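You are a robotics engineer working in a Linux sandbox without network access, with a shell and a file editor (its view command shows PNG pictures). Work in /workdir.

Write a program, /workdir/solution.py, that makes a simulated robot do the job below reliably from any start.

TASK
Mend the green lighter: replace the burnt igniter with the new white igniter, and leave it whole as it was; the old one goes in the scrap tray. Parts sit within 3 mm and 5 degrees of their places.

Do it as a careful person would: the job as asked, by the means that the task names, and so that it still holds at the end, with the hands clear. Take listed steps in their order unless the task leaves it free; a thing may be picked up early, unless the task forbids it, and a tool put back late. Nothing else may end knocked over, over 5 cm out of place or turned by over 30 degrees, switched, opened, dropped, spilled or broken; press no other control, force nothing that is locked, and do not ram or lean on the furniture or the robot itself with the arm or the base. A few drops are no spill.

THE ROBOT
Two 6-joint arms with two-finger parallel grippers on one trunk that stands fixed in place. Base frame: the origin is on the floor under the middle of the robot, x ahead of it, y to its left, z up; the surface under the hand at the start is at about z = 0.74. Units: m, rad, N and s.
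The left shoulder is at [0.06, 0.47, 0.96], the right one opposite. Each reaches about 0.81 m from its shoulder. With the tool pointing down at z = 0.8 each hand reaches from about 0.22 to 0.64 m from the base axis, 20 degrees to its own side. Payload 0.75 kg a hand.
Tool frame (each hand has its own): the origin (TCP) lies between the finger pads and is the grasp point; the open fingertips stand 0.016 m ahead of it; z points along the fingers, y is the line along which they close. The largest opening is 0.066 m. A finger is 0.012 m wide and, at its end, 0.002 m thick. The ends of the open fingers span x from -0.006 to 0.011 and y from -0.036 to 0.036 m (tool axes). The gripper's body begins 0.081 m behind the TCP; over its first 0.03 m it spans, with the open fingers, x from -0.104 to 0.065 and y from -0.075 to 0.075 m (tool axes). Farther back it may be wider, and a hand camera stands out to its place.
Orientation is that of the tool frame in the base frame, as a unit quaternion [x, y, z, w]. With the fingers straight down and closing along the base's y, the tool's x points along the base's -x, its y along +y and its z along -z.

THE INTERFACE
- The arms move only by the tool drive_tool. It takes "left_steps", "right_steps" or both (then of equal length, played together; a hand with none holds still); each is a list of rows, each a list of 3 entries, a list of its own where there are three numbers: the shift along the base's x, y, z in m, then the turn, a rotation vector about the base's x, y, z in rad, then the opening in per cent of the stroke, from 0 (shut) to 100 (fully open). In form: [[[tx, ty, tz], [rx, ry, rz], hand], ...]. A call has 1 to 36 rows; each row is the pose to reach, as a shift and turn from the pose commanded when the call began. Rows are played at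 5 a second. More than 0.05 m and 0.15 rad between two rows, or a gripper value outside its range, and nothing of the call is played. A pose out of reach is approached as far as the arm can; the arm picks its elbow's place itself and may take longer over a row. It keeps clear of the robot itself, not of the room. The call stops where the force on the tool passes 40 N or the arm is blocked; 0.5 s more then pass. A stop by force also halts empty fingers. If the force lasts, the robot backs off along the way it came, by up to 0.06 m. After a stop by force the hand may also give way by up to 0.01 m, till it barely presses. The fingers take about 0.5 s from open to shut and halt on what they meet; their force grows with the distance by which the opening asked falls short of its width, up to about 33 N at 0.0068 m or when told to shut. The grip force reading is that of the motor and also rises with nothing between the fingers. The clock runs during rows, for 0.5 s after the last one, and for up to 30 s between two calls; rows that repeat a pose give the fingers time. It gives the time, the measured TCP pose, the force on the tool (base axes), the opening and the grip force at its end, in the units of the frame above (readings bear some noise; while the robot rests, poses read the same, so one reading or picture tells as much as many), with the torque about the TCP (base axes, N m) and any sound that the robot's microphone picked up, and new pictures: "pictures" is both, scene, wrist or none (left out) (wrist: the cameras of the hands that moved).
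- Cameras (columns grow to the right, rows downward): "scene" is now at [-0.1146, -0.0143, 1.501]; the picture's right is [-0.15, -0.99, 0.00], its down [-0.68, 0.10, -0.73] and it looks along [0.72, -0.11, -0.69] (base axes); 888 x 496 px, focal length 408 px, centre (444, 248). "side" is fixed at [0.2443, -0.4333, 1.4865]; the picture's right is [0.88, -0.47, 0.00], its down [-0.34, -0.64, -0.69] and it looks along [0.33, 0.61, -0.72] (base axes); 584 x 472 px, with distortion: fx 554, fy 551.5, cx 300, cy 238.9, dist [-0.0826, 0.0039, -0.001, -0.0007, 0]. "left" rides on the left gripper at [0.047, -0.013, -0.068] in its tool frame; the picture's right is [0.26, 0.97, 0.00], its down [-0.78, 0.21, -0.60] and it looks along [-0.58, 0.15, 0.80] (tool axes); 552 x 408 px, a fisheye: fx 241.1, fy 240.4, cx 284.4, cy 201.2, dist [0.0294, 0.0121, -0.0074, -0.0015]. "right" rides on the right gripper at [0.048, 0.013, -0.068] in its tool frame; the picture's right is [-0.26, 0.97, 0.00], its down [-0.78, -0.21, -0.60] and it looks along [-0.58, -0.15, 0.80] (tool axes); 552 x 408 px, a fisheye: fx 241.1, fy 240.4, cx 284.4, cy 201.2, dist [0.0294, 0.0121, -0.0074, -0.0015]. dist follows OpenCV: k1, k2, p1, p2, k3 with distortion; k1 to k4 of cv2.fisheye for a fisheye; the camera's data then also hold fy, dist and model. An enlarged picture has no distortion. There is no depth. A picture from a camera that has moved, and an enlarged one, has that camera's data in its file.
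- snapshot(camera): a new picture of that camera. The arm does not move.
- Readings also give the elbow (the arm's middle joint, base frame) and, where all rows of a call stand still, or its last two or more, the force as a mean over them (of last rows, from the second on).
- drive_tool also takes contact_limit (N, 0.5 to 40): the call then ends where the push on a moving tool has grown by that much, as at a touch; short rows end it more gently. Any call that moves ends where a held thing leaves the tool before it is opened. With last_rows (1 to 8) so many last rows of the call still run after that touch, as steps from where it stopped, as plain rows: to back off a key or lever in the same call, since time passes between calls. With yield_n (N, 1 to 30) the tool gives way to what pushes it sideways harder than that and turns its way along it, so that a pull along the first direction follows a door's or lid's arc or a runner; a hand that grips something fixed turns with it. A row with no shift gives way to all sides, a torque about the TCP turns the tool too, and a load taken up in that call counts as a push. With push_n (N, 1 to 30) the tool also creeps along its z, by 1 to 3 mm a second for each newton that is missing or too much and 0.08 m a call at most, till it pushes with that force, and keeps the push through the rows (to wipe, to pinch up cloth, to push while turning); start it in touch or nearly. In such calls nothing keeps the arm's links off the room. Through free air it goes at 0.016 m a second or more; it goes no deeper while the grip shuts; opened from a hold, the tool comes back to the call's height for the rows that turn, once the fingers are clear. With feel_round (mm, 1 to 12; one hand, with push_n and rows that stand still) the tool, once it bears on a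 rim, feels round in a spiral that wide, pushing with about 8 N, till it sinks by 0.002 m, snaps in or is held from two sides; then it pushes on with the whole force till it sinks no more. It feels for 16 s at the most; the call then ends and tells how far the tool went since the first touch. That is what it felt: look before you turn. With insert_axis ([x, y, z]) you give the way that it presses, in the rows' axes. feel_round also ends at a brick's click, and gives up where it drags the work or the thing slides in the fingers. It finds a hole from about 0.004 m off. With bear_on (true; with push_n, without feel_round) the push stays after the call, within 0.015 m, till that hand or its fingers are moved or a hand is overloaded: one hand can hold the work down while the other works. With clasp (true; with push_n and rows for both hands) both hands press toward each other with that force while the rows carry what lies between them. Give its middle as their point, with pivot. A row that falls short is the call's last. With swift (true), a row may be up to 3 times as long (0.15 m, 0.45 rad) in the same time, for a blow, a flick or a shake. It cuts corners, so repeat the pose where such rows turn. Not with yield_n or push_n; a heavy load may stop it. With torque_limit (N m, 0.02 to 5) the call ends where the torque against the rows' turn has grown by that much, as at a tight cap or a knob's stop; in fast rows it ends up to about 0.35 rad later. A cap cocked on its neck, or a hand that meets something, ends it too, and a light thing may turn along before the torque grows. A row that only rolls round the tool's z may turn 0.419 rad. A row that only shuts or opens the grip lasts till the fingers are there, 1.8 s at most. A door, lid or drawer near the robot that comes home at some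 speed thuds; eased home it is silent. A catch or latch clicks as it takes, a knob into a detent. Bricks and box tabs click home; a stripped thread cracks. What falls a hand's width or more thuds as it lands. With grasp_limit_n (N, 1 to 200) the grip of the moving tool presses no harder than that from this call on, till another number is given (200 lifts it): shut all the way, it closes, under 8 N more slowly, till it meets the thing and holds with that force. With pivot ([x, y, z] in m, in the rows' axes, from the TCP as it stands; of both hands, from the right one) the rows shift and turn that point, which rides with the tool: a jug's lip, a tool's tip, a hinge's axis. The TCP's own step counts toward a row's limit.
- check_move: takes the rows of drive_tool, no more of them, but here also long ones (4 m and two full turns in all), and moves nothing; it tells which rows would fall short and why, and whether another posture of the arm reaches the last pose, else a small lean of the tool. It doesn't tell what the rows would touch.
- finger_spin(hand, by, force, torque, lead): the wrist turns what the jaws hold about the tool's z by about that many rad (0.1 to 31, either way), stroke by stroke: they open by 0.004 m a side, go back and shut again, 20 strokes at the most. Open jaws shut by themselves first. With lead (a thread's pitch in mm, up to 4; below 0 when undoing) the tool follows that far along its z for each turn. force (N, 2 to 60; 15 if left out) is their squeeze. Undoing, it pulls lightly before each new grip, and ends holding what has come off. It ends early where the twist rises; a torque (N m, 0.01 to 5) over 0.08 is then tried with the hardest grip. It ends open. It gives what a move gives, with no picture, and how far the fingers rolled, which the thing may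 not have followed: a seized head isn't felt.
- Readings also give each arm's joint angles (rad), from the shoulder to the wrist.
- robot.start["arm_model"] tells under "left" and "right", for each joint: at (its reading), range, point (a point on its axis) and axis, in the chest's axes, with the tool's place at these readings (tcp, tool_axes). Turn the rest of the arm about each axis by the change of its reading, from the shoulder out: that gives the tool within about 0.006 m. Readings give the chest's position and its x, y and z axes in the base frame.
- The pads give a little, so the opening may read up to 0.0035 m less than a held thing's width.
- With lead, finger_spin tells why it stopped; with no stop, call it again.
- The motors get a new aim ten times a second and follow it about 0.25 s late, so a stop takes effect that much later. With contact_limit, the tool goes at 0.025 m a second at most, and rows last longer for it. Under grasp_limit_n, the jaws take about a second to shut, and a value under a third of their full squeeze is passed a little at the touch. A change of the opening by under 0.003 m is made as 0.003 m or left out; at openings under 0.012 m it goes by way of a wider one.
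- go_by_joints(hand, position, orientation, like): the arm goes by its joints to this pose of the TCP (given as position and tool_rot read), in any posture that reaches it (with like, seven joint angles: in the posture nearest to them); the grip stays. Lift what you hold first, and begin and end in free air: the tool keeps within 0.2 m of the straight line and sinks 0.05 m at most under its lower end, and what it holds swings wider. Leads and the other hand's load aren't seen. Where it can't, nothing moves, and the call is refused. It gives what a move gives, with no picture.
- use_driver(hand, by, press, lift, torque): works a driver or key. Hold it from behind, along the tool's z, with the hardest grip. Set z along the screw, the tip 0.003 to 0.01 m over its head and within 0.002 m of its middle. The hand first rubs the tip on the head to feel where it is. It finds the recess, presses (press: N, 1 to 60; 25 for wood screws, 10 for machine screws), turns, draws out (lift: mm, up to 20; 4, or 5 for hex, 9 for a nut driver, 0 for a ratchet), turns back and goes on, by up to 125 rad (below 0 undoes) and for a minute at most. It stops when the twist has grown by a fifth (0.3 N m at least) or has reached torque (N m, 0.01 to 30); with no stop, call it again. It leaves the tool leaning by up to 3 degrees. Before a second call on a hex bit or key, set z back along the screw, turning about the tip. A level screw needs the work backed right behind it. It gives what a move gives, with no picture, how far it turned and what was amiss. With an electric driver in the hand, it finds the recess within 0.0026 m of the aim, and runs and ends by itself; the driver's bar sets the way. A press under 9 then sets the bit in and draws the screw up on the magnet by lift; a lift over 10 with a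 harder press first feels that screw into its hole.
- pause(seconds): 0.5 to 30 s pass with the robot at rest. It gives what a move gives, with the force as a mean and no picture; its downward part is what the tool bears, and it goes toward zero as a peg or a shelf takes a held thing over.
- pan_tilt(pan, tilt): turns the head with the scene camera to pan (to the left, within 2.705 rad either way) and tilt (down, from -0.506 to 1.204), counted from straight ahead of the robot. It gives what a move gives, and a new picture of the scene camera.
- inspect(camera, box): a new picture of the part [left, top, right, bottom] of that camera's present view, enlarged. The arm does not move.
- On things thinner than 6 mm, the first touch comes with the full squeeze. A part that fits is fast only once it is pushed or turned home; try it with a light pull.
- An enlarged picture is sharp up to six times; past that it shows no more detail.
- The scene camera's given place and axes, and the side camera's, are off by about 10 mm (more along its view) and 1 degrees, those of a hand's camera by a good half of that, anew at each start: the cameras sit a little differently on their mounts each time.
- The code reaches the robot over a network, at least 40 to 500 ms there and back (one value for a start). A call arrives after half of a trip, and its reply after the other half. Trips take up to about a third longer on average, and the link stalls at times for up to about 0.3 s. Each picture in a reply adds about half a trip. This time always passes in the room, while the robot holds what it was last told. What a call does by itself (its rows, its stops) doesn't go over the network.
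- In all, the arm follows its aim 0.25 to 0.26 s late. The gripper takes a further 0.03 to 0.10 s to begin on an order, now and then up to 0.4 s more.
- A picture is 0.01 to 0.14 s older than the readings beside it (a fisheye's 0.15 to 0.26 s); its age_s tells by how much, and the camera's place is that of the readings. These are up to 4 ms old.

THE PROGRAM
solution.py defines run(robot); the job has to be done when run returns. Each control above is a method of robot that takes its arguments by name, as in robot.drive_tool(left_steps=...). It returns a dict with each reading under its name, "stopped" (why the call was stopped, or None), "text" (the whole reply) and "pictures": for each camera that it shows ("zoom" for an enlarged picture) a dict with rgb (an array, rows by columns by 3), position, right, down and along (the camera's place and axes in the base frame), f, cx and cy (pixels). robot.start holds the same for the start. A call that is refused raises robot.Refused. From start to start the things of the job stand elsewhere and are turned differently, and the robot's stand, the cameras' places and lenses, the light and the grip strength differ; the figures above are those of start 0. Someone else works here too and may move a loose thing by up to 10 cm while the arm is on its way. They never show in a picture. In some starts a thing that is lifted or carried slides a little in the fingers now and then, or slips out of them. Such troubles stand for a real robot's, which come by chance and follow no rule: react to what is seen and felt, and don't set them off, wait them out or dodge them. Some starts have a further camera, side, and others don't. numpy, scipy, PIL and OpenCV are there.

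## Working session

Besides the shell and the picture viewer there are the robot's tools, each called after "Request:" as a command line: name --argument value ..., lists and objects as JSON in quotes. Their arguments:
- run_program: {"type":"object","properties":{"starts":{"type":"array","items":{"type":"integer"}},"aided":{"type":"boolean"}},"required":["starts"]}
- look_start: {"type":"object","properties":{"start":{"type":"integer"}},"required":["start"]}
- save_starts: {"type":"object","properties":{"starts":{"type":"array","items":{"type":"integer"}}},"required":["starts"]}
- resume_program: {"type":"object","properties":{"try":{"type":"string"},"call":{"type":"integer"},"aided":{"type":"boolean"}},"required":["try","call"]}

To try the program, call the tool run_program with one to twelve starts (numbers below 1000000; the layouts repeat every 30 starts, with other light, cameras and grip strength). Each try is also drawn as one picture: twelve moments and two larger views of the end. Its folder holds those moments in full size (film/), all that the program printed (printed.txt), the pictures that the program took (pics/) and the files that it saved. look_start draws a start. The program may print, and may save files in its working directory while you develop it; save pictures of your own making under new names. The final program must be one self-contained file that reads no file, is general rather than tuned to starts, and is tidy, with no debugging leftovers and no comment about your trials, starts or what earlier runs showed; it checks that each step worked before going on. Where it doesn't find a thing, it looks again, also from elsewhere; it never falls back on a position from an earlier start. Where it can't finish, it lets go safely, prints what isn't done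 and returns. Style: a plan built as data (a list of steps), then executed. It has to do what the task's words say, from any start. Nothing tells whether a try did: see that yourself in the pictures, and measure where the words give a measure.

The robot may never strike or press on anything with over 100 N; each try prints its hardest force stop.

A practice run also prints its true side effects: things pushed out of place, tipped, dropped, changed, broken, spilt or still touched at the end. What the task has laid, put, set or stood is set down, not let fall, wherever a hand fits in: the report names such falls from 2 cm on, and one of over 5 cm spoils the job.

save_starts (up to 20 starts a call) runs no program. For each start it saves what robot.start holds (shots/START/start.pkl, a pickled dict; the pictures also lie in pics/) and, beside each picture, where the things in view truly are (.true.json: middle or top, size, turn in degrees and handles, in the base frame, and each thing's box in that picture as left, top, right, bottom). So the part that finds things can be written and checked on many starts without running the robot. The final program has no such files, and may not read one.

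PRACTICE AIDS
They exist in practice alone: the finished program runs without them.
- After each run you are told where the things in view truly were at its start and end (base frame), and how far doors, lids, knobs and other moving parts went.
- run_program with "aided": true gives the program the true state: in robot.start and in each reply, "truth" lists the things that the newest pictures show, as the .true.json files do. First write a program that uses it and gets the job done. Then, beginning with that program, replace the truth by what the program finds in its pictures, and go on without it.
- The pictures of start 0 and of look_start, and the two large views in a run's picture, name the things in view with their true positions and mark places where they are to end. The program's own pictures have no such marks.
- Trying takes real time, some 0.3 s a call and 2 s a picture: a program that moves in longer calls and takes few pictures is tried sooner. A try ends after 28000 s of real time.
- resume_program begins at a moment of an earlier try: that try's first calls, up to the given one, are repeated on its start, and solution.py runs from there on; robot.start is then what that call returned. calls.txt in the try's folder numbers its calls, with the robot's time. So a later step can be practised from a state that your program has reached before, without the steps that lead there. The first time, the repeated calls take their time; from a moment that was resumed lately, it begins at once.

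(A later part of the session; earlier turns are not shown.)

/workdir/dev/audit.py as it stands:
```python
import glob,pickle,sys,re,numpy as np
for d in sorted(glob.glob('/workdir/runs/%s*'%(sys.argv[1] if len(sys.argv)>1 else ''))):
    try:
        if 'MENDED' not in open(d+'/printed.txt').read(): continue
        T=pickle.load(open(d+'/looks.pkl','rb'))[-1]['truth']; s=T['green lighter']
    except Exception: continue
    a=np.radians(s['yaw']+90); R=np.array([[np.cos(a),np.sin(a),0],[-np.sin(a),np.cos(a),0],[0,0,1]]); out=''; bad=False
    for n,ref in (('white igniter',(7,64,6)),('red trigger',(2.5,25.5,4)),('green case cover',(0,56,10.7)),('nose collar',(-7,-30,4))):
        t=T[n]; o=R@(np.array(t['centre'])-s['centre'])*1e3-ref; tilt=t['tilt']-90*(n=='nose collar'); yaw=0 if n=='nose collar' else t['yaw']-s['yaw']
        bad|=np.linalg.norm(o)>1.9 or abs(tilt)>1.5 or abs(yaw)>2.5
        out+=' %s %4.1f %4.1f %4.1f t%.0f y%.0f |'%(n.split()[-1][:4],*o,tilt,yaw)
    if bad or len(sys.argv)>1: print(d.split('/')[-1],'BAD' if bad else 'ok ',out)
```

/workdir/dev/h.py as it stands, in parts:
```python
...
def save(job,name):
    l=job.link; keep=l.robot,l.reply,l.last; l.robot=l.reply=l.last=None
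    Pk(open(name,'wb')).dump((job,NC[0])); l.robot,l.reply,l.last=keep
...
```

View /workdir/runs/118_start164/film.png

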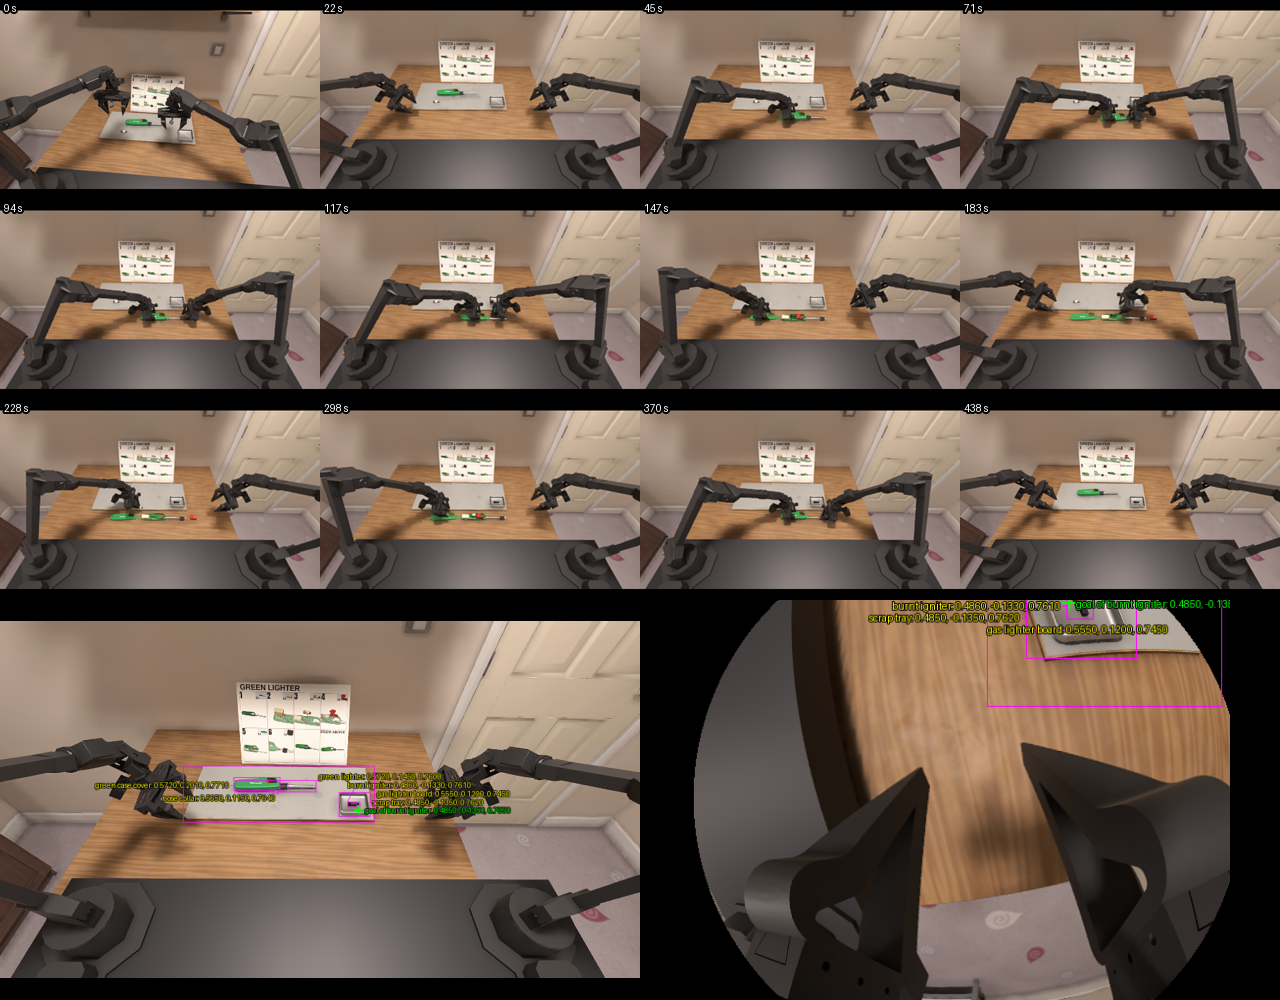

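```bash
cd /workdir && for s in 164 165; do ls runs/118_start$s/pics | grep png | tr '\n' ' '; echo; done
```

```text
000_left.png 000_right.png 000_scene.png 000_side.png 004_scene.png 007_right.png 009_right.png 013_left.png 015_left.png 018_left.png 020_left.png 022_left.png 027_left.png 029_left.png 037_left.png 046_left.png 048_left.png 050_left.png 053_left.png 057_left.png 061_right.png 063_right.png 066_right.png 070_right.png 073_left.png 094_left.png 110_left.png 112_left.png 114_left.png 119_left.png 122_right.png 125_right.png 129_right.png 151_left.png 160_left.png 164_right.png 166_right.png 168_right.png 173_right.png 175_right.png 183_right.png 190_right.png 193_right.png 195_right.png 197_right.png 201_right.png 203_right.png 210_right.png 212_right.png 220_right.png 222_right.png 225_left.png 228_left.png 230_left.png 234_left.png 236_left.png 244_left.png 246_left.png 248_left.png 255_left.png 260_left.png 263_right.png 265_right.png 267_right.png 270_right.png 272_right.png 276_right.png 278_right.png 286_right.png 288_right.png 290_right.png 297_right.png 302_right.png 304_right.png 306_right.png 309_left.png 311_left.png 314_left.png 316_left.png 320_left.png 324_left.png 326_left.png 333_left.png 336_left.png 341_left.png 346_left.png 359_right.png 361_right.png 365_left.png 367_left.png 369_left.png 373_left.png 376_right.png 378_right.png 380_right.png 384_right.png 387_left.png 414_left.png 425_left.png 428_left.png 430_left.png 434_left.png 436_left.png 443_left.png 451_left.png 
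000_left.png 000_right.png 000_scene.png 000_side.png 004_scene.png 007_right.png 009_right.png 013_left.png 015_left.png 018_left.png 020_left.png 022_left.png 027_left.png 032_left.png 034_left.png 043_left.png 053_left.png 055_left.png 058_left.png 060_left.png 065_left.png 069_right.png 071_right.png 073_right.png 078_right.png 080_left.png 104_left.png 120_left.png 122_left.png 124_left.png 129_left.png 133_right.png 135_right.png 139_right.png 159_left.png 167_left.png 170_right.png 173_right.png 175_right.png 179_right.png 181_right.png 189_right.png 197_right.png 199_right.png 201_right.png 203_right.png 208_right.png 210_right.png 218_right.png 220_right.png 227_right.png 229_right.png 233_left.png 235_left.png 237_left.png 241_left.png 243_left.png 251_left.png 253_left.png 255_left.png 265_left.png 269_left.png 273_right.png 275_right.png 277_right.png 279_right.png 281_right.png 285_right.png 288_right.png 295_right.png 297_right.png 299_right.png 312_right.png 317_right.png 319_right.png 323_right.png 327_right.png 329_right.png 331_right.png 334_left.png 337_left.png 339_left.png 341_left.png 345_left.png 347_left.png 353_left.png 357_left.png 360_left.png 365_left.png 381_right.png 383_right.png 386_left.png 389_left.png 391_left.png 395_left.png 398_right.png 400_right.png 402_right.png 406_right.png 409_left.png 432_left.png 443_left.png 445_left.png 447_left.png 452_left.png 454_left.png 461_left.png 468_left.png 
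```

```bash
cd /workdir && python3 - <<'E'
from PIL import Image,ImageDraw
L=[(164,n) for n in (263,265,267,270,272,276)]+[(165,n) for n in (273,275,277,279,281,285)]
W=Image.new('RGB',(552*3,408*4))
for i,(s,n) in enumerate(L):
    im=Image.open(f'runs/118_start{s}/pics/{n:03d}_right.png').convert('RGB'); ImageDraw.Draw(im).text((5,5),f'{s} {n}',fill='yellow'); W.paste(im,(552*(i%3),408*(i//3)))
W.save('/tmp/m.png')
E
```

```text
(no output)
```

View /tmp/m.png

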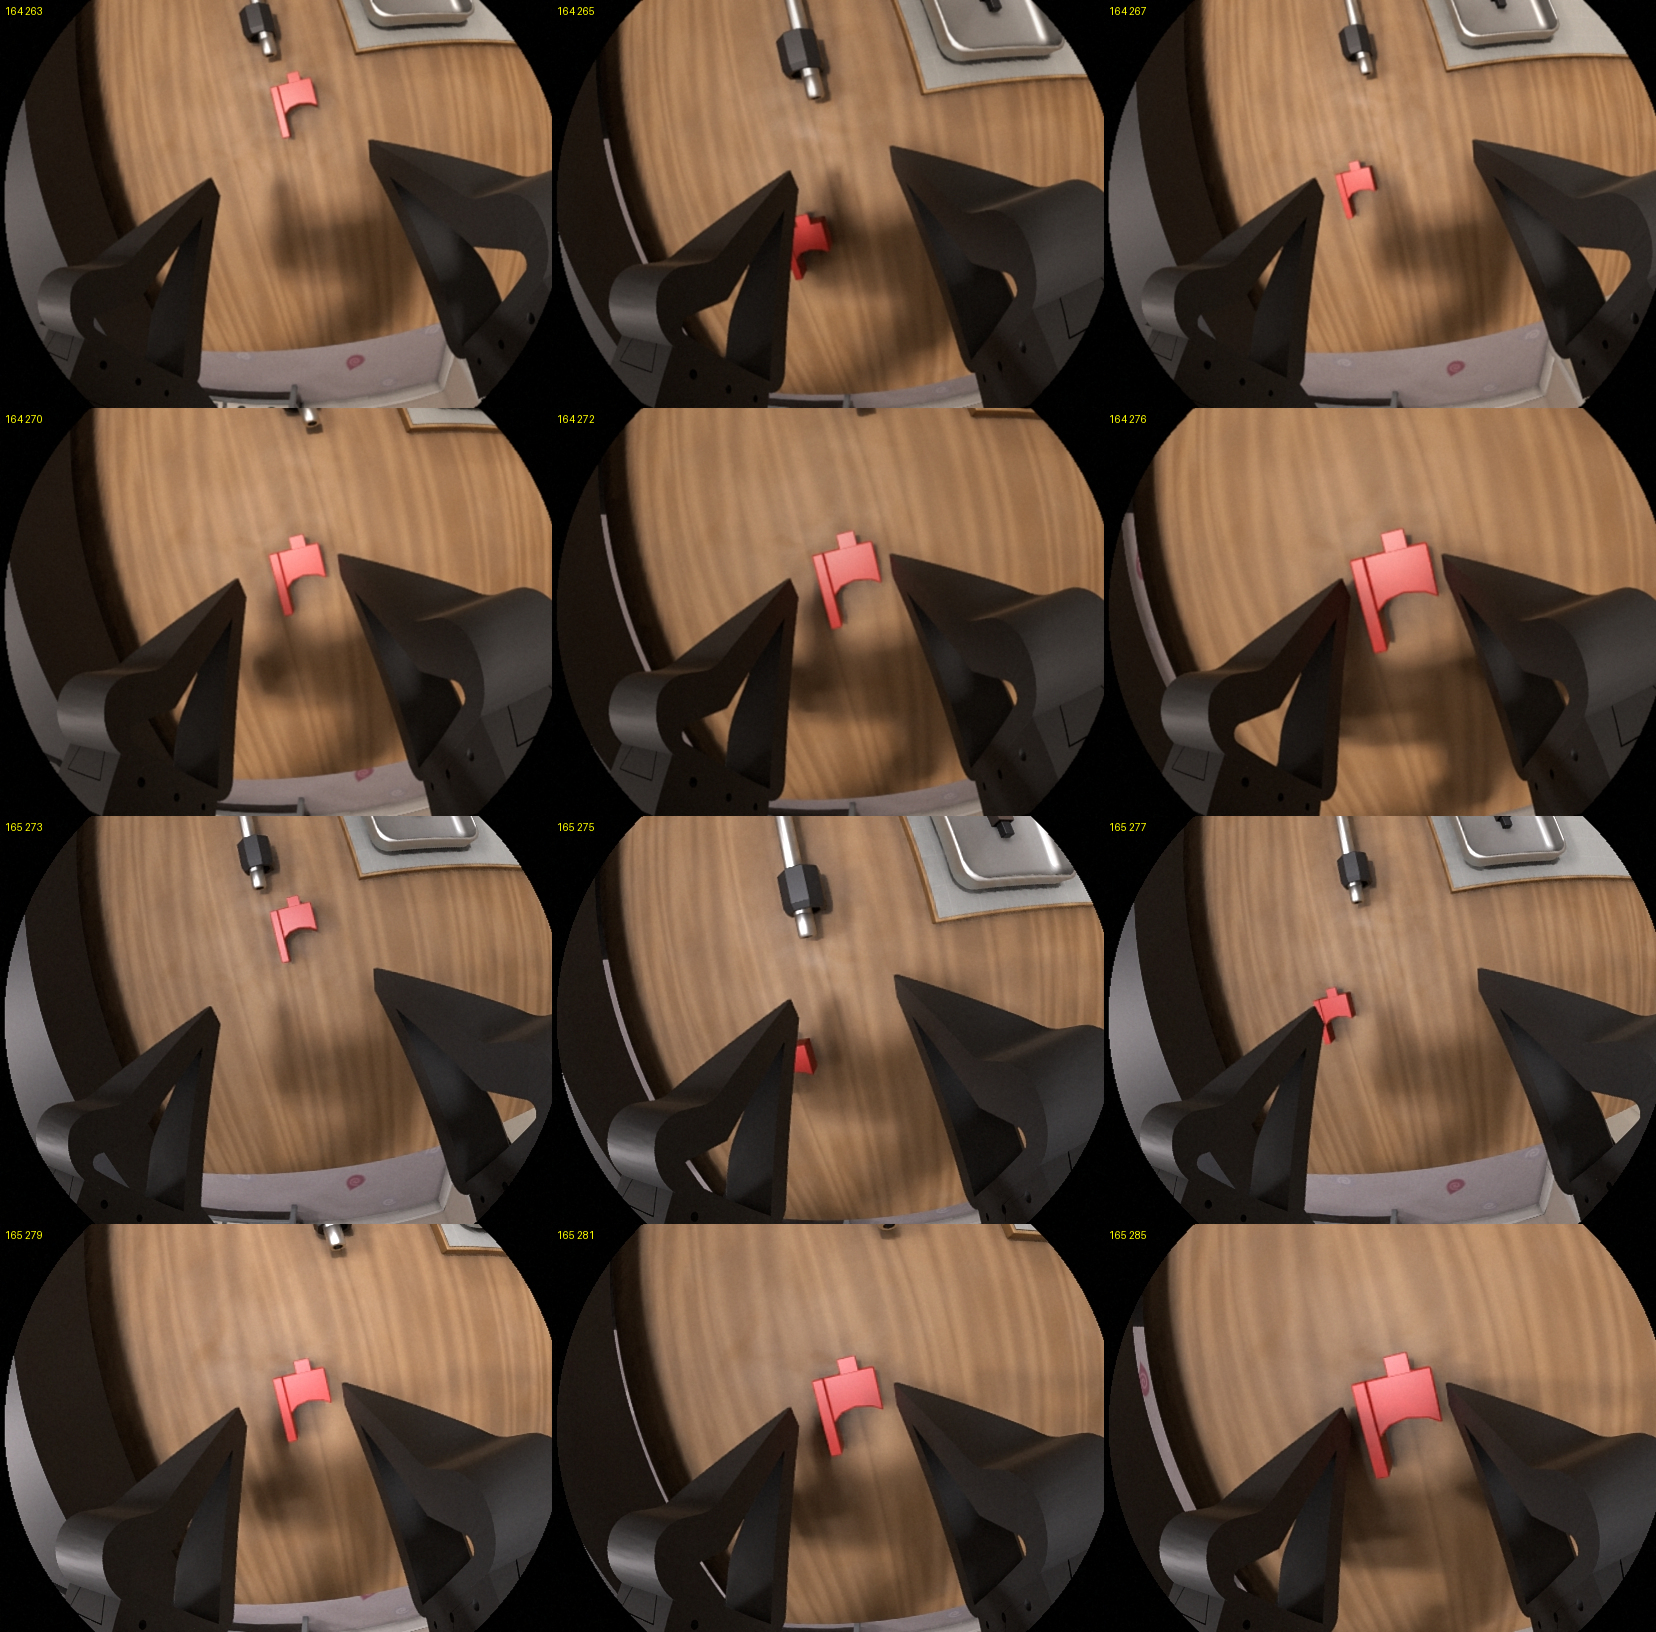

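Request:
run_program --starts '[20,21,22,23,24]'

```text
start 20: the program ran to its end; ended at 590 s after 405 calls; force stops 0; side effects: none; picture: runs/119_start20/film.png
truly, at the start (base frame, m): white igniter middle [0.485, 0.284, 0.757], turned -90.0 degrees; red trigger middle [0.575, 0.171, 0.764], turned -90.0 degrees; green case cover middle [0.572, 0.202, 0.771], turned -90.0 degrees; nose collar middle [0.565, 0.116, 0.764], turned 88.0 degrees; scrap tray top [0.485, -0.135, 0.755], turned -90.0 degrees; scrap tray middle [0.485, -0.135, 0.762], turned -90.0 degrees; gas lighter board middle [0.555, 0.12, 0.745], turned -90.0 degrees; green lighter middle [0.572, 0.146, 0.76], turned -90.0 degrees
truly, at the end (base frame, m): white igniter middle [0.578, 0.207, 0.766], turned -90.0 degrees; red trigger middle [0.574, 0.169, 0.764], turned -90.0 degrees; green case cover middle [0.572, 0.199, 0.77], turned -90.0 degrees; nose collar middle [0.565, 0.112, 0.764], turned 179.0 degrees; burnt igniter middle [0.484, -0.134, 0.761], turned -89.0 degrees; scrap tray top [0.485, -0.135, 0.755], turned -90.0 degrees; scrap tray middle [0.485, -0.135, 0.762], turned -90.0 degrees; green lighter middle [0.572, 0.143, 0.76], turned -90.0 degrees; gas lighter board middle [0.555, 0.12, 0.745], turned -90.0 degrees
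The lighter is mended.

start 21: the program ran to its end; ended at 516 s after 448 calls; force stops 0; side effects: none; picture: runs/119_start21/film.png
truly, at the start (base frame, m): white igniter middle [0.485, 0.284, 0.757], turned -90.0 degrees; red trigger middle [0.575, 0.171, 0.764], turned -90.0 degrees; green case cover middle [0.572, 0.202, 0.771], turned -90.0 degrees; nose collar middle [0.565, 0.116, 0.764], turned 88.0 degrees; scrap tray top [0.485, -0.135, 0.755], turned -90.0 degrees; scrap tray middle [0.485, -0.135, 0.762], turned -90.0 degrees; gas lighter board middle [0.555, 0.12, 0.745], turned -90.0 degrees; green lighter middle [0.572, 0.146, 0.76], turned -90.0 degrees
truly, at the end (base frame, m): white igniter middle [0.578, 0.207, 0.766], turned -91.0 degrees; red trigger middle [0.574, 0.169, 0.764], turned -89.0 degrees; green case cover middle [0.572, 0.199, 0.771], turned -90.0 degrees; nose collar middle [0.564, 0.113, 0.764], turned 178.0 degrees; burnt igniter middle [0.485, -0.134, 0.761], turned -92.0 degrees; scrap tray top [0.485, -0.135, 0.755], turned -90.0 degrees; scrap tray middle [0.485, -0.135, 0.762], turned -90.0 degrees; green lighter middle [0.571, 0.143, 0.76], turned -90.0 degrees; gas lighter board middle [0.555, 0.12, 0.745], turned -90.0 degrees
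The lighter is mended.

start 22: the program ran to its end; ended at 557 s after 438 calls; force stops 0; side effects: none; picture: runs/119_start22/film.png
truly, at the start (base frame, m): white igniter middle [0.485, 0.284, 0.757], turned -90.0 degrees; green case cover middle [0.572, 0.202, 0.771], turned -90.0 degrees; nose collar middle [0.565, 0.116, 0.764], turned 88.0 degrees; scrap tray top [0.485, -0.135, 0.755], turned -90.0 degrees; scrap tray middle [0.485, -0.135, 0.762], turned -90.0 degrees; gas lighter board middle [0.555, 0.12, 0.745], turned -90.0 degrees; green lighter middle [0.572, 0.146, 0.76], turned -90.0 degrees
truly, at the end (base frame, m): white igniter middle [0.578, 0.206, 0.766], turned -90.0 degrees; red trigger middle [0.575, 0.167, 0.764], turned -89.0 degrees; green case cover middle [0.573, 0.197, 0.771], turned -90.0 degrees; nose collar middle [0.565, 0.111, 0.764], turned 178.0 degrees; burnt igniter middle [0.484, -0.136, 0.761], turned -91.0 degrees; scrap tray top [0.485, -0.135, 0.755], turned -90.0 degrees; scrap tray middle [0.485, -0.135, 0.762], turned -90.0 degrees; green lighter middle [0.572, 0.141, 0.76], turned -90.0 degrees; gas lighter board middle [0.555, 0.12, 0.745], turned -90.0 degrees
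The lighter is mended.

start 23: the program ran to its end; ended at 422 s after 401 calls; force stops 0; side effects: none; picture: runs/119_start23/film.png
truly, at the start (base frame, m): white igniter middle [0.485, 0.285, 0.757], turned -90.0 degrees; red trigger middle [0.574, 0.172, 0.764], turned -90.0 degrees; green case cover middle [0.572, 0.202, 0.771], turned -90.0 degrees; nose collar middle [0.565, 0.116, 0.764], turned 88.0 degrees; scrap tray top [0.485, -0.135, 0.755], turned -90.0 degrees; scrap tray middle [0.485, -0.135, 0.762], turned -90.0 degrees; gas lighter board middle [0.555, 0.12, 0.745], turned -90.0 degrees; green lighter middle [0.572, 0.146, 0.76], turned -90.0 degrees
truly, at the end (base frame, m): white igniter middle [0.576, 0.21, 0.766], turned -89.0 degrees; red trigger middle [0.573, 0.172, 0.764], turned -90.0 degrees; green case cover middle [0.57, 0.202, 0.771], turned -90.0 degrees; nose collar middle [0.563, 0.116, 0.764], turned 180.0 degrees; burnt igniter middle [0.483, -0.134, 0.761], turned -92.0 degrees; scrap tray top [0.485, -0.135, 0.755], turned -90.0 degrees; scrap tray middle [0.485, -0.135, 0.762], turned -90.0 degrees; green lighter middle [0.57, 0.146, 0.76], turned -90.0 degrees; gas lighter board middle [0.555, 0.12, 0.745], turned -90.0 degrees
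The lighter is mended.

start 24: the program ran to its end; ended at 574 s after 441 calls; force stops 0; side effects: none; picture: runs/119_start24/film.png
truly, at the start (base frame, m): white igniter middle [0.485, 0.285, 0.757], turned -90.0 degrees; red trigger middle [0.574, 0.172, 0.764], turned -90.0 degrees; green case cover middle [0.572, 0.202, 0.771], turned -90.0 degrees; nose collar middle [0.565, 0.116, 0.764], turned 88.0 degrees; scrap tray top [0.485, -0.135, 0.755], turned -90.0 degrees; green lighter middle [0.572, 0.146, 0.76], turned -90.0 degrees; gas lighter board middle [0.555, 0.12, 0.745], turned -90.0 degrees; scrap tray middle [0.485, -0.135, 0.762], turned -90.0 degrees
truly, at the end (base frame, m): white igniter middle [0.578, 0.209, 0.766], turned -90.0 degrees; red trigger middle [0.575, 0.17, 0.764], turned -89.0 degrees; green case cover middle [0.572, 0.201, 0.771], turned -90.0 degrees; nose collar middle [0.565, 0.114, 0.764], turned 180.0 degrees; burnt igniter middle [0.485, -0.132, 0.761], turned -90.0 degrees; scrap tray top [0.485, -0.135, 0.755], turned -90.0 degrees; scrap tray middle [0.485, -0.135, 0.762], turned -90.0 degrees; green lighter middle [0.572, 0.145, 0.76], turned -90.0 degrees; gas lighter board middle [0.555, 0.12, 0.745], turned -90.0 degrees
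The lighter is mended.
```

Request:
run_program --starts '[25,26,27,28,29]'

```text
start 25: the program ran to its end; ended at 453 s after 433 calls; force stops 1, the hardest at 40 N; side effects: none; picture: runs/120_start25/film.png
truly, at the start (base frame, m): white igniter middle [0.485, 0.284, 0.757], turned -90.0 degrees; red trigger middle [0.575, 0.171, 0.764], turned -90.0 degrees; green case cover middle [0.572, 0.202, 0.771], turned -90.0 degrees; nose collar middle [0.565, 0.116, 0.764], turned 88.0 degrees; scrap tray top [0.485, -0.135, 0.755], turned -90.0 degrees; scrap tray middle [0.485, -0.135, 0.762], turned -90.0 degrees; gas lighter board middle [0.555, 0.12, 0.745], turned -90.0 degrees; green lighter middle [0.572, 0.146, 0.76], turned -90.0 degrees
truly, at the end (base frame, m): white igniter middle [0.578, 0.207, 0.766], turned -90.0 degrees; red trigger middle [0.575, 0.169, 0.764], turned -90.0 degrees; green case cover middle [0.573, 0.199, 0.771], turned -90.0 degrees; nose collar middle [0.565, 0.112, 0.764], turned 177.0 degrees; burnt igniter middle [0.485, -0.133, 0.761], turned -90.0 degrees; scrap tray top [0.485, -0.135, 0.755], turned -90.0 degrees; scrap tray middle [0.485, -0.135, 0.762], turned -90.0 degrees; green lighter middle [0.572, 0.143, 0.76], turned -90.0 degrees; gas lighter board middle [0.555, 0.12, 0.745], turned -90.0 degrees
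The lighter is mended.

start 26: the program ran to its end; ended at 580 s after 437 calls; force stops 0; side effects: none; picture: runs/120_start26/film.png
truly, at the start (base frame, m): white igniter middle [0.485, 0.285, 0.757], turned -90.0 degrees; red trigger middle [0.574, 0.172, 0.764], turned -90.0 degrees; green case cover middle [0.572, 0.202, 0.771], turned -90.0 degrees; nose collar middle [0.565, 0.116, 0.764], turned 88.0 degrees; scrap tray top [0.485, -0.135, 0.755], turned -90.0 degrees; green lighter middle [0.572, 0.146, 0.76], turned -90.0 degrees; scrap tray middle [0.485, -0.135, 0.762], turned -90.0 degrees; gas lighter board middle [0.555, 0.12, 0.745], turned -90.0 degrees
truly, at the end (base frame, m): white igniter middle [0.579, 0.21, 0.766], turned -90.0 degrees; red trigger middle [0.575, 0.172, 0.764], turned -89.0 degrees; green case cover middle [0.573, 0.202, 0.771], turned -90.0 degrees; nose collar middle [0.566, 0.116, 0.764], turned -180.0 degrees; burnt igniter middle [0.486, -0.133, 0.761], turned -91.0 degrees; scrap tray top [0.485, -0.135, 0.755], turned -90.0 degrees; scrap tray middle [0.485, -0.135, 0.762], turned -90.0 degrees; green lighter middle [0.573, 0.146, 0.76], turned -90.0 degrees; gas lighter board middle [0.555, 0.12, 0.745], turned -90.0 degrees
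The lighter is mended.

start 27: the program ran to its end; ended at 587 s after 469 calls; force stops 0; side effects: none; picture: runs/120_start27/film.png
truly, at the start (base frame, m): white igniter middle [0.485, 0.284, 0.757], turned -90.0 degrees; green case cover middle [0.572, 0.202, 0.771], turned -90.0 degrees; nose collar middle [0.565, 0.116, 0.764], turned 88.0 degrees; scrap tray top [0.485, -0.135, 0.755], turned -90.0 degrees; scrap tray middle [0.485, -0.135, 0.762], turned -90.0 degrees; gas lighter board middle [0.555, 0.12, 0.745], turned -90.0 degrees; green lighter middle [0.572, 0.146, 0.76], turned -90.0 degrees
truly, at the end (base frame, m): white igniter middle [0.579, 0.208, 0.766], turned -90.0 degrees; red trigger middle [0.575, 0.17, 0.764], turned -90.0 degrees; green case cover middle [0.573, 0.201, 0.771], turned -90.0 degrees; nose collar middle [0.567, 0.114, 0.764], turned -180.0 degrees; burnt igniter middle [0.488, -0.134, 0.761], turned -90.0 degrees; scrap tray top [0.485, -0.135, 0.755], turned -90.0 degrees; scrap tray middle [0.485, -0.135, 0.762], turned -90.0 degrees; green lighter middle [0.574, 0.145, 0.76], turned -90.0 degrees; gas lighter board middle [0.555, 0.12, 0.745], turned -90.0 degrees
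The lighter is mended.

start 28: the program ran to its end; ended at 430 s after 416 calls; force stops 0; side effects: none; picture: runs/120_start28/film.png
truly, at the start (base frame, m): white igniter middle [0.485, 0.285, 0.757], turned -90.0 degrees; red trigger middle [0.574, 0.172, 0.764], turned -90.0 degrees; green case cover middle [0.572, 0.202, 0.771], turned -90.0 degrees; nose collar middle [0.565, 0.116, 0.764], turned 88.0 degrees; scrap tray top [0.485, -0.135, 0.755], turned -90.0 degrees; scrap tray middle [0.485, -0.135, 0.762], turned -90.0 degrees; green lighter middle [0.572, 0.146, 0.76], turned -90.0 degrees; gas lighter board middle [0.555, 0.12, 0.745], turned -90.0 degrees
truly, at the end (base frame, m): white igniter middle [0.579, 0.21, 0.766], turned -90.0 degrees; red trigger middle [0.576, 0.172, 0.764], turned -89.0 degrees; green case cover middle [0.573, 0.202, 0.771], turned -89.0 degrees; nose collar middle [0.567, 0.115, 0.764], turned -180.0 degrees; burnt igniter middle [0.485, -0.134, 0.761], turned -91.0 degrees; scrap tray top [0.485, -0.135, 0.755], turned -90.0 degrees; scrap tray middle [0.485, -0.135, 0.762], turned -90.0 degrees; green lighter middle [0.574, 0.146, 0.76], turned -89.0 degrees; gas lighter board middle [0.555, 0.12, 0.745], turned -90.0 degrees
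Trouble at 'fit the new igniter': the new igniter isn't where it should be.
The lighter is mended.

start 29: the program ran to its end; ended at 522 s after 453 calls; force stops 0; side effects: none; picture: runs/120_start29/film.png
truly, at the start (base frame, m): white igniter middle [0.485, 0.284, 0.757], turned -90.0 degrees; red trigger middle [0.575, 0.171, 0.764], turned -90.0 degrees; green case cover middle [0.572, 0.202, 0.771], turned -90.0 degrees; nose collar middle [0.565, 0.116, 0.764], turned 88.0 degrees; scrap tray top [0.485, -0.135, 0.755], turned -90.0 degrees; scrap tray middle [0.485, -0.135, 0.762], turned -90.0 degrees; green lighter middle [0.572, 0.146, 0.76], turned -90.0 degrees; gas lighter board middle [0.555, 0.12, 0.745], turned -90.0 degrees
truly, at the end (base frame, m): white igniter middle [0.578, 0.209, 0.766], turned -90.0 degrees; red trigger middle [0.574, 0.17, 0.764], turned -91.0 degrees; green case cover middle [0.572, 0.201, 0.771], turned -90.0 degrees; nose collar middle [0.564, 0.114, 0.764], turned 179.0 degrees; burnt igniter middle [0.483, -0.133, 0.761], turned -89.0 degrees; scrap tray top [0.485, -0.135, 0.755], turned -90.0 degrees; scrap tray middle [0.485, -0.135, 0.762], turned -90.0 degrees; green lighter middle [0.572, 0.145, 0.76], turned -91.0 degrees; gas lighter board middle [0.555, 0.12, 0.745], turned -90.0 degrees
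The lighter is mended.
```

```bash
cd /workdir && cmp solution.py old/final_118.py && cmp solution.py runs/120_start29/solution.py && echo "same file"; grep -v -E '^[0-9]+ [0-9.]+ s (drive_tool|snapshot|pan_tilt)$' runs/120_start25/calls.txt | head; ls runs/120_start28/film; ls runs/120_start28/pics | grep png | tr '\n' ' '; python3 - <<'E'
import numpy as np
# reported true middles (mm): igniter, trigger, cover, collar, lighter
end={20:[(578,207,766),(574,169,764),(572,199,770),(565,112,764),(572,143,760)],
21:[(578,207,766),(574,169,764),(572,199,771),(564,113,764),(571,143,760)],
22:[(578,206,766),(575,167,764),(573,197,771),(565,111,764),(572,141,760)],
23:[(576,210,766),(573,172,764),(570,202,771),(563,116,764),(570,146,760)],
24:[(578,209,766),(575,170,764),(572,201,771),(565,114,764),(572,145,760)],
25:[(578,207,766),(575,169,764),(573,199,771),(565,112,764),(572,143,760)],
26:[(579,210,766),(575,172,764),(573,202,771),(566,116,764),(573,146,760)],
27:[(579,208,766),(575,170,764),(573,201,771),(567,114,764),(574,145,760)],
28:[(579,210,766),(576,172,764),(573,202,771),(567,115,764),(574,146,760)],
29:[(578,209,766),(574,170,764),(572,201,771),(564,114,764),(572,145,760)]}
start=np.array([(574.5,171.5,764),(572,202,771),(565,116,764),(572,146,760)])
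print()
for s,e in end.items():
    e=np.array(e,float); d=(e[1:4]-e[4])-(start[:3]-start[3])
    print(s,'trigger/cover/collar off their places in the lighter',np.linalg.norm(d,axis=1).round(1),'igniter in lighter',e[0]-e[4],'lighter moved',np.linalg.norm(e[4]-start[3]).round(1))
E
```

```text
same file
00_0s.png
01_23s.png
02_44s.png
03_67s.png
04_91s.png
05_115s.png
06_153s.png
07_190s.png
08_238s.png
09_297s.png
10_366s.png
11_430s.png
000_left.png 000_right.png 000_scene.png 000_side.png 004_scene.png 007_right.png 009_right.png 013_left.png 015_left.png 018_left.png 020_left.png 022_left.png 027_left.png 029_left.png 038_left.png 046_left.png 048_left.png 051_left.png 053_left.png 057_left.png 062_left.png 066_right.png 068_right.png 070_right.png 075_right.png 077_left.png 091_left.png 106_left.png 109_left.png 111_left.png 115_left.png 120_left.png 124_left.png 128_right.png 130_right.png 135_right.png 157_left.png 166_left.png 169_right.png 171_right.png 174_right.png 178_right.png 180_right.png 188_right.png 196_right.png 198_right.png 200_right.png 202_right.png 207_right.png 209_right.png 215_right.png 217_right.png 225_right.png 227_right.png 231_left.png 233_left.png 235_left.png 240_left.png 243_left.png 245_left.png 249_left.png 251_left.png 259_left.png 261_left.png 263_left.png 268_left.png 272_left.png 276_right.png 278_right.png 280_right.png 284_right.png 286_right.png 294_right.png 296_right.png 298_right.png 301_right.png 305_right.png 307_right.png 310_right.png 313_left.png 315_left.png 317_left.png 319_left.png 324_left.png 326_left.png 332_left.png 335_left.png 338_left.png 344_left.png 347_left.png 350_left.png 355_left.png 372_right.png 375_right.png 378_left.png 380_left.png 382_left.png 386_left.png 389_right.png 391_right.png 394_right.png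 398_right.png 400_left.png 421_left.png 432_left.png 434_left.png 437_left.png 441_left.png 443_left.png 450_left.png 457_left.png 
20 trigger/cover/collar off their places in the lighter [0.7 1.  1. ] igniter in lighter [ 6. 64.  6.] lighter moved 3.0
21 trigger/cover/collar off their places in the lighter [0.7 1.  0. ] igniter in lighter [ 7. 64.  6.] lighter moved 3.2
22 trigger/cover/collar off their places in the lighter [0.7 1.  0. ] igniter in lighter [ 6. 65.  6.] lighter moved 5.0
23 trigger/cover/collar off their places in the lighter [0.7 0.  0. ] igniter in lighter [ 6. 64.  6.] lighter moved 2.0
24 trigger/cover/collar off their places in the lighter [0.7 0.  1. ] igniter in lighter [ 6. 64.  6.] lighter moved 1.0
25 trigger/cover/collar off their places in the lighter [0.7 1.  1. ] igniter in lighter [ 6. 64.  6.] lighter moved 3.0
26 trigger/cover/collar off their places in the lighter [0.7 0.  0. ] igniter in lighter [ 6. 64.  6.] lighter moved 1.0
27 trigger/cover/collar off their places in the lighter [1.6 1.  1. ] igniter in lighter [ 5. 63.  6.] lighter moved 2.2
28 trigger/cover/collar off their places in the lighter [0.7 1.  1. ] igniter in lighter [ 5. 64.  6.] lighter moved 2.0
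29 trigger/cover/collar off their places in the lighter [0.7 0.  1.4] igniter in lighter [ 6. 64.  6.] lighter moved 1.0
```

View /workdir/runs/120_start28/film.png

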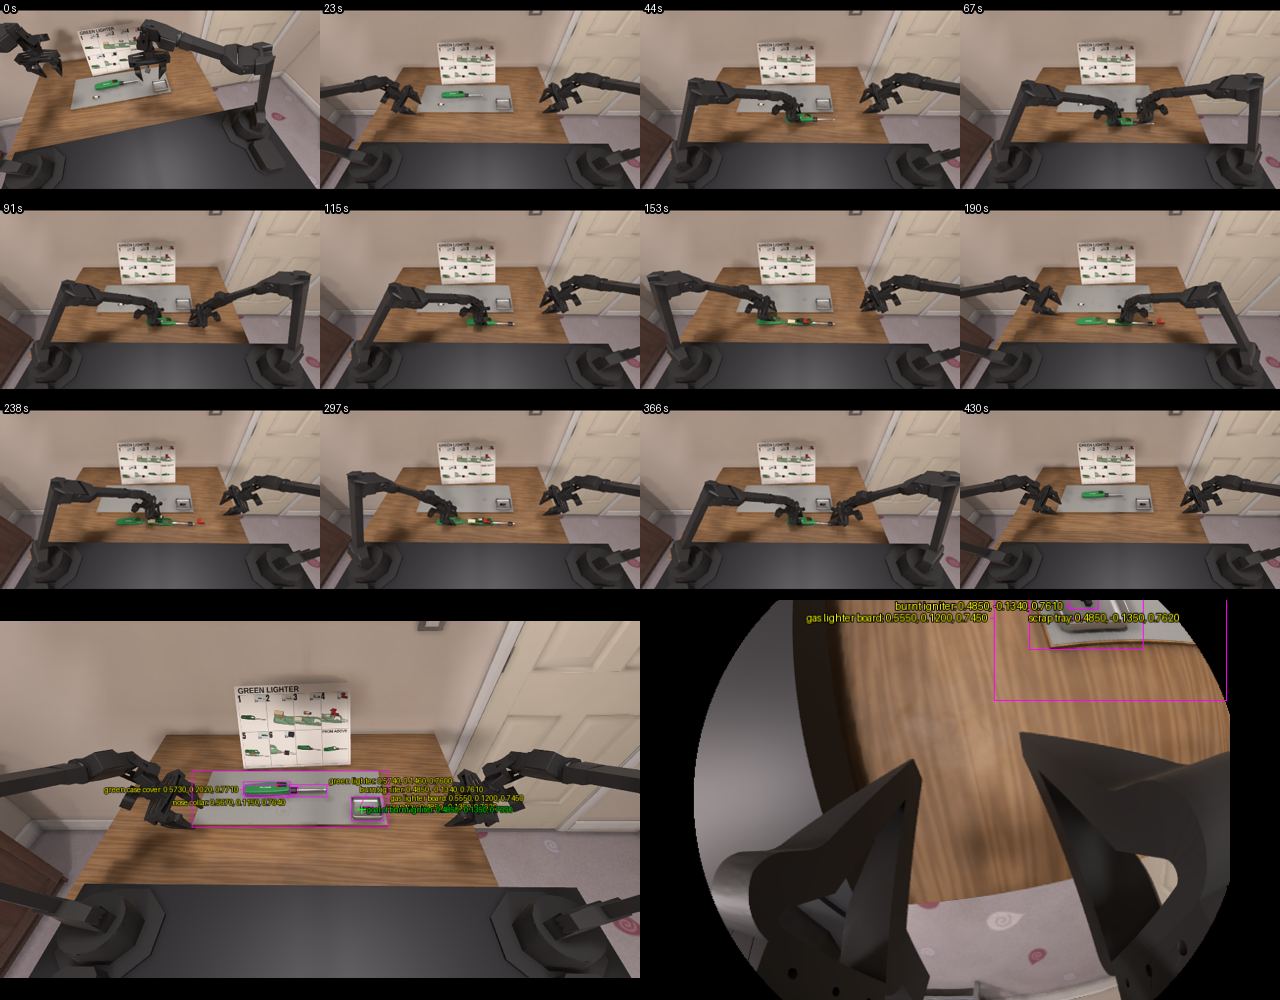

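```bash
cd /workdir && python3 - <<'E'
from PIL import Image,ImageDraw
import glob,os
W=Image.new('RGB',(552*3,408*2))
for i,n in enumerate((231,233,235,240,243,245)):
    im=Image.open(f'runs/120_start28/pics/{n:03d}_left.png').convert('RGB'); ImageDraw.Draw(im).text((5,5),f'28 {n}',fill='yellow'); W.paste(im,(552*(i%3),408*(i//3)))
W.save('/tmp/m.png')
# the lighter seen by the left hand before it is first taken and after it is put back
runs=sorted(glob.glob('runs/119_start2*')+glob.glob('runs/120_start2*'))
W=Image.new('RGB',(4*420,5*300))
for i,r in enumerate(runs):
    p=sorted(glob.glob(r+'/pics/*_left.png'))
    for j,f in enumerate((p[5],p[-1])):
        im=Image.open(f).convert('RGB').crop((150,20,430,220)).resize((420,300),Image.LANCZOS); ImageDraw.Draw(im).text((5,5),r[-2:]+(' before',' after')[j],fill='yellow'); W.paste(im,(420*(2*(i%2)+j),300*(i//2)))
W.save('/tmp/n.png')
E
grep -o -h -E '"name": "[^"]*goal[^"]*"' -r shots start0 2>/dev/null | sort | uniq -c; ls start0 start0/pics; python3 dev/audit.py 113 2>/dev/null | head -20
```

```text
start0:
pics

start0/pics:
000_left.json
000_left.png
000_right.json
000_right.png
000_scene.json
000_scene.png
000_side.json
000_side.png
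113_start139 ok   igni -1.0  0.0  0.0 t0 y-1 | trig -0.5  0.5  0.0 t0 y0 | cove  0.0  0.0  0.3 t0 y0 | coll -0.0  0.0  0.0 t0 y0 |
113_start159 ok   igni  0.0  0.0  0.0 t0 y0 | trig  0.5  0.5  0.0 t0 y0 | cove  1.0  0.0  0.3 t0 y0 | coll -0.0  0.0  0.0 t0 y0 |
113_start160 BAD  igni  0.0  0.0  0.0 t0 y1 | trig  0.5  0.5  0.0 t0 y1 | cove  1.0  0.0  2.3 t2 y0 | coll -0.0  0.0  0.0 t0 y0 |
113_start161 ok   igni  0.0  0.0  0.0 t0 y0 | trig  0.5  0.5  0.0 t0 y-1 | cove  0.0  0.0 -0.7 t0 y0 | coll -0.0  0.0  0.0 t0 y0 |
113_start162 ok   igni -1.1 -0.9  0.0 t0 y0 | trig  0.1 -0.5  0.0 t0 y0 | cove  0.0  0.0  0.3 t0 y1 | coll  0.5 -0.1  0.0 t0 y0 |
113_start163 ok   igni -1.0 -1.0  0.0 t0 y0 | trig -0.5 -0.5  0.0 t0 y1 | cove  0.0  0.0  0.3 t0 y0 | coll -0.0  0.0  0.0 t0 y0 |
```

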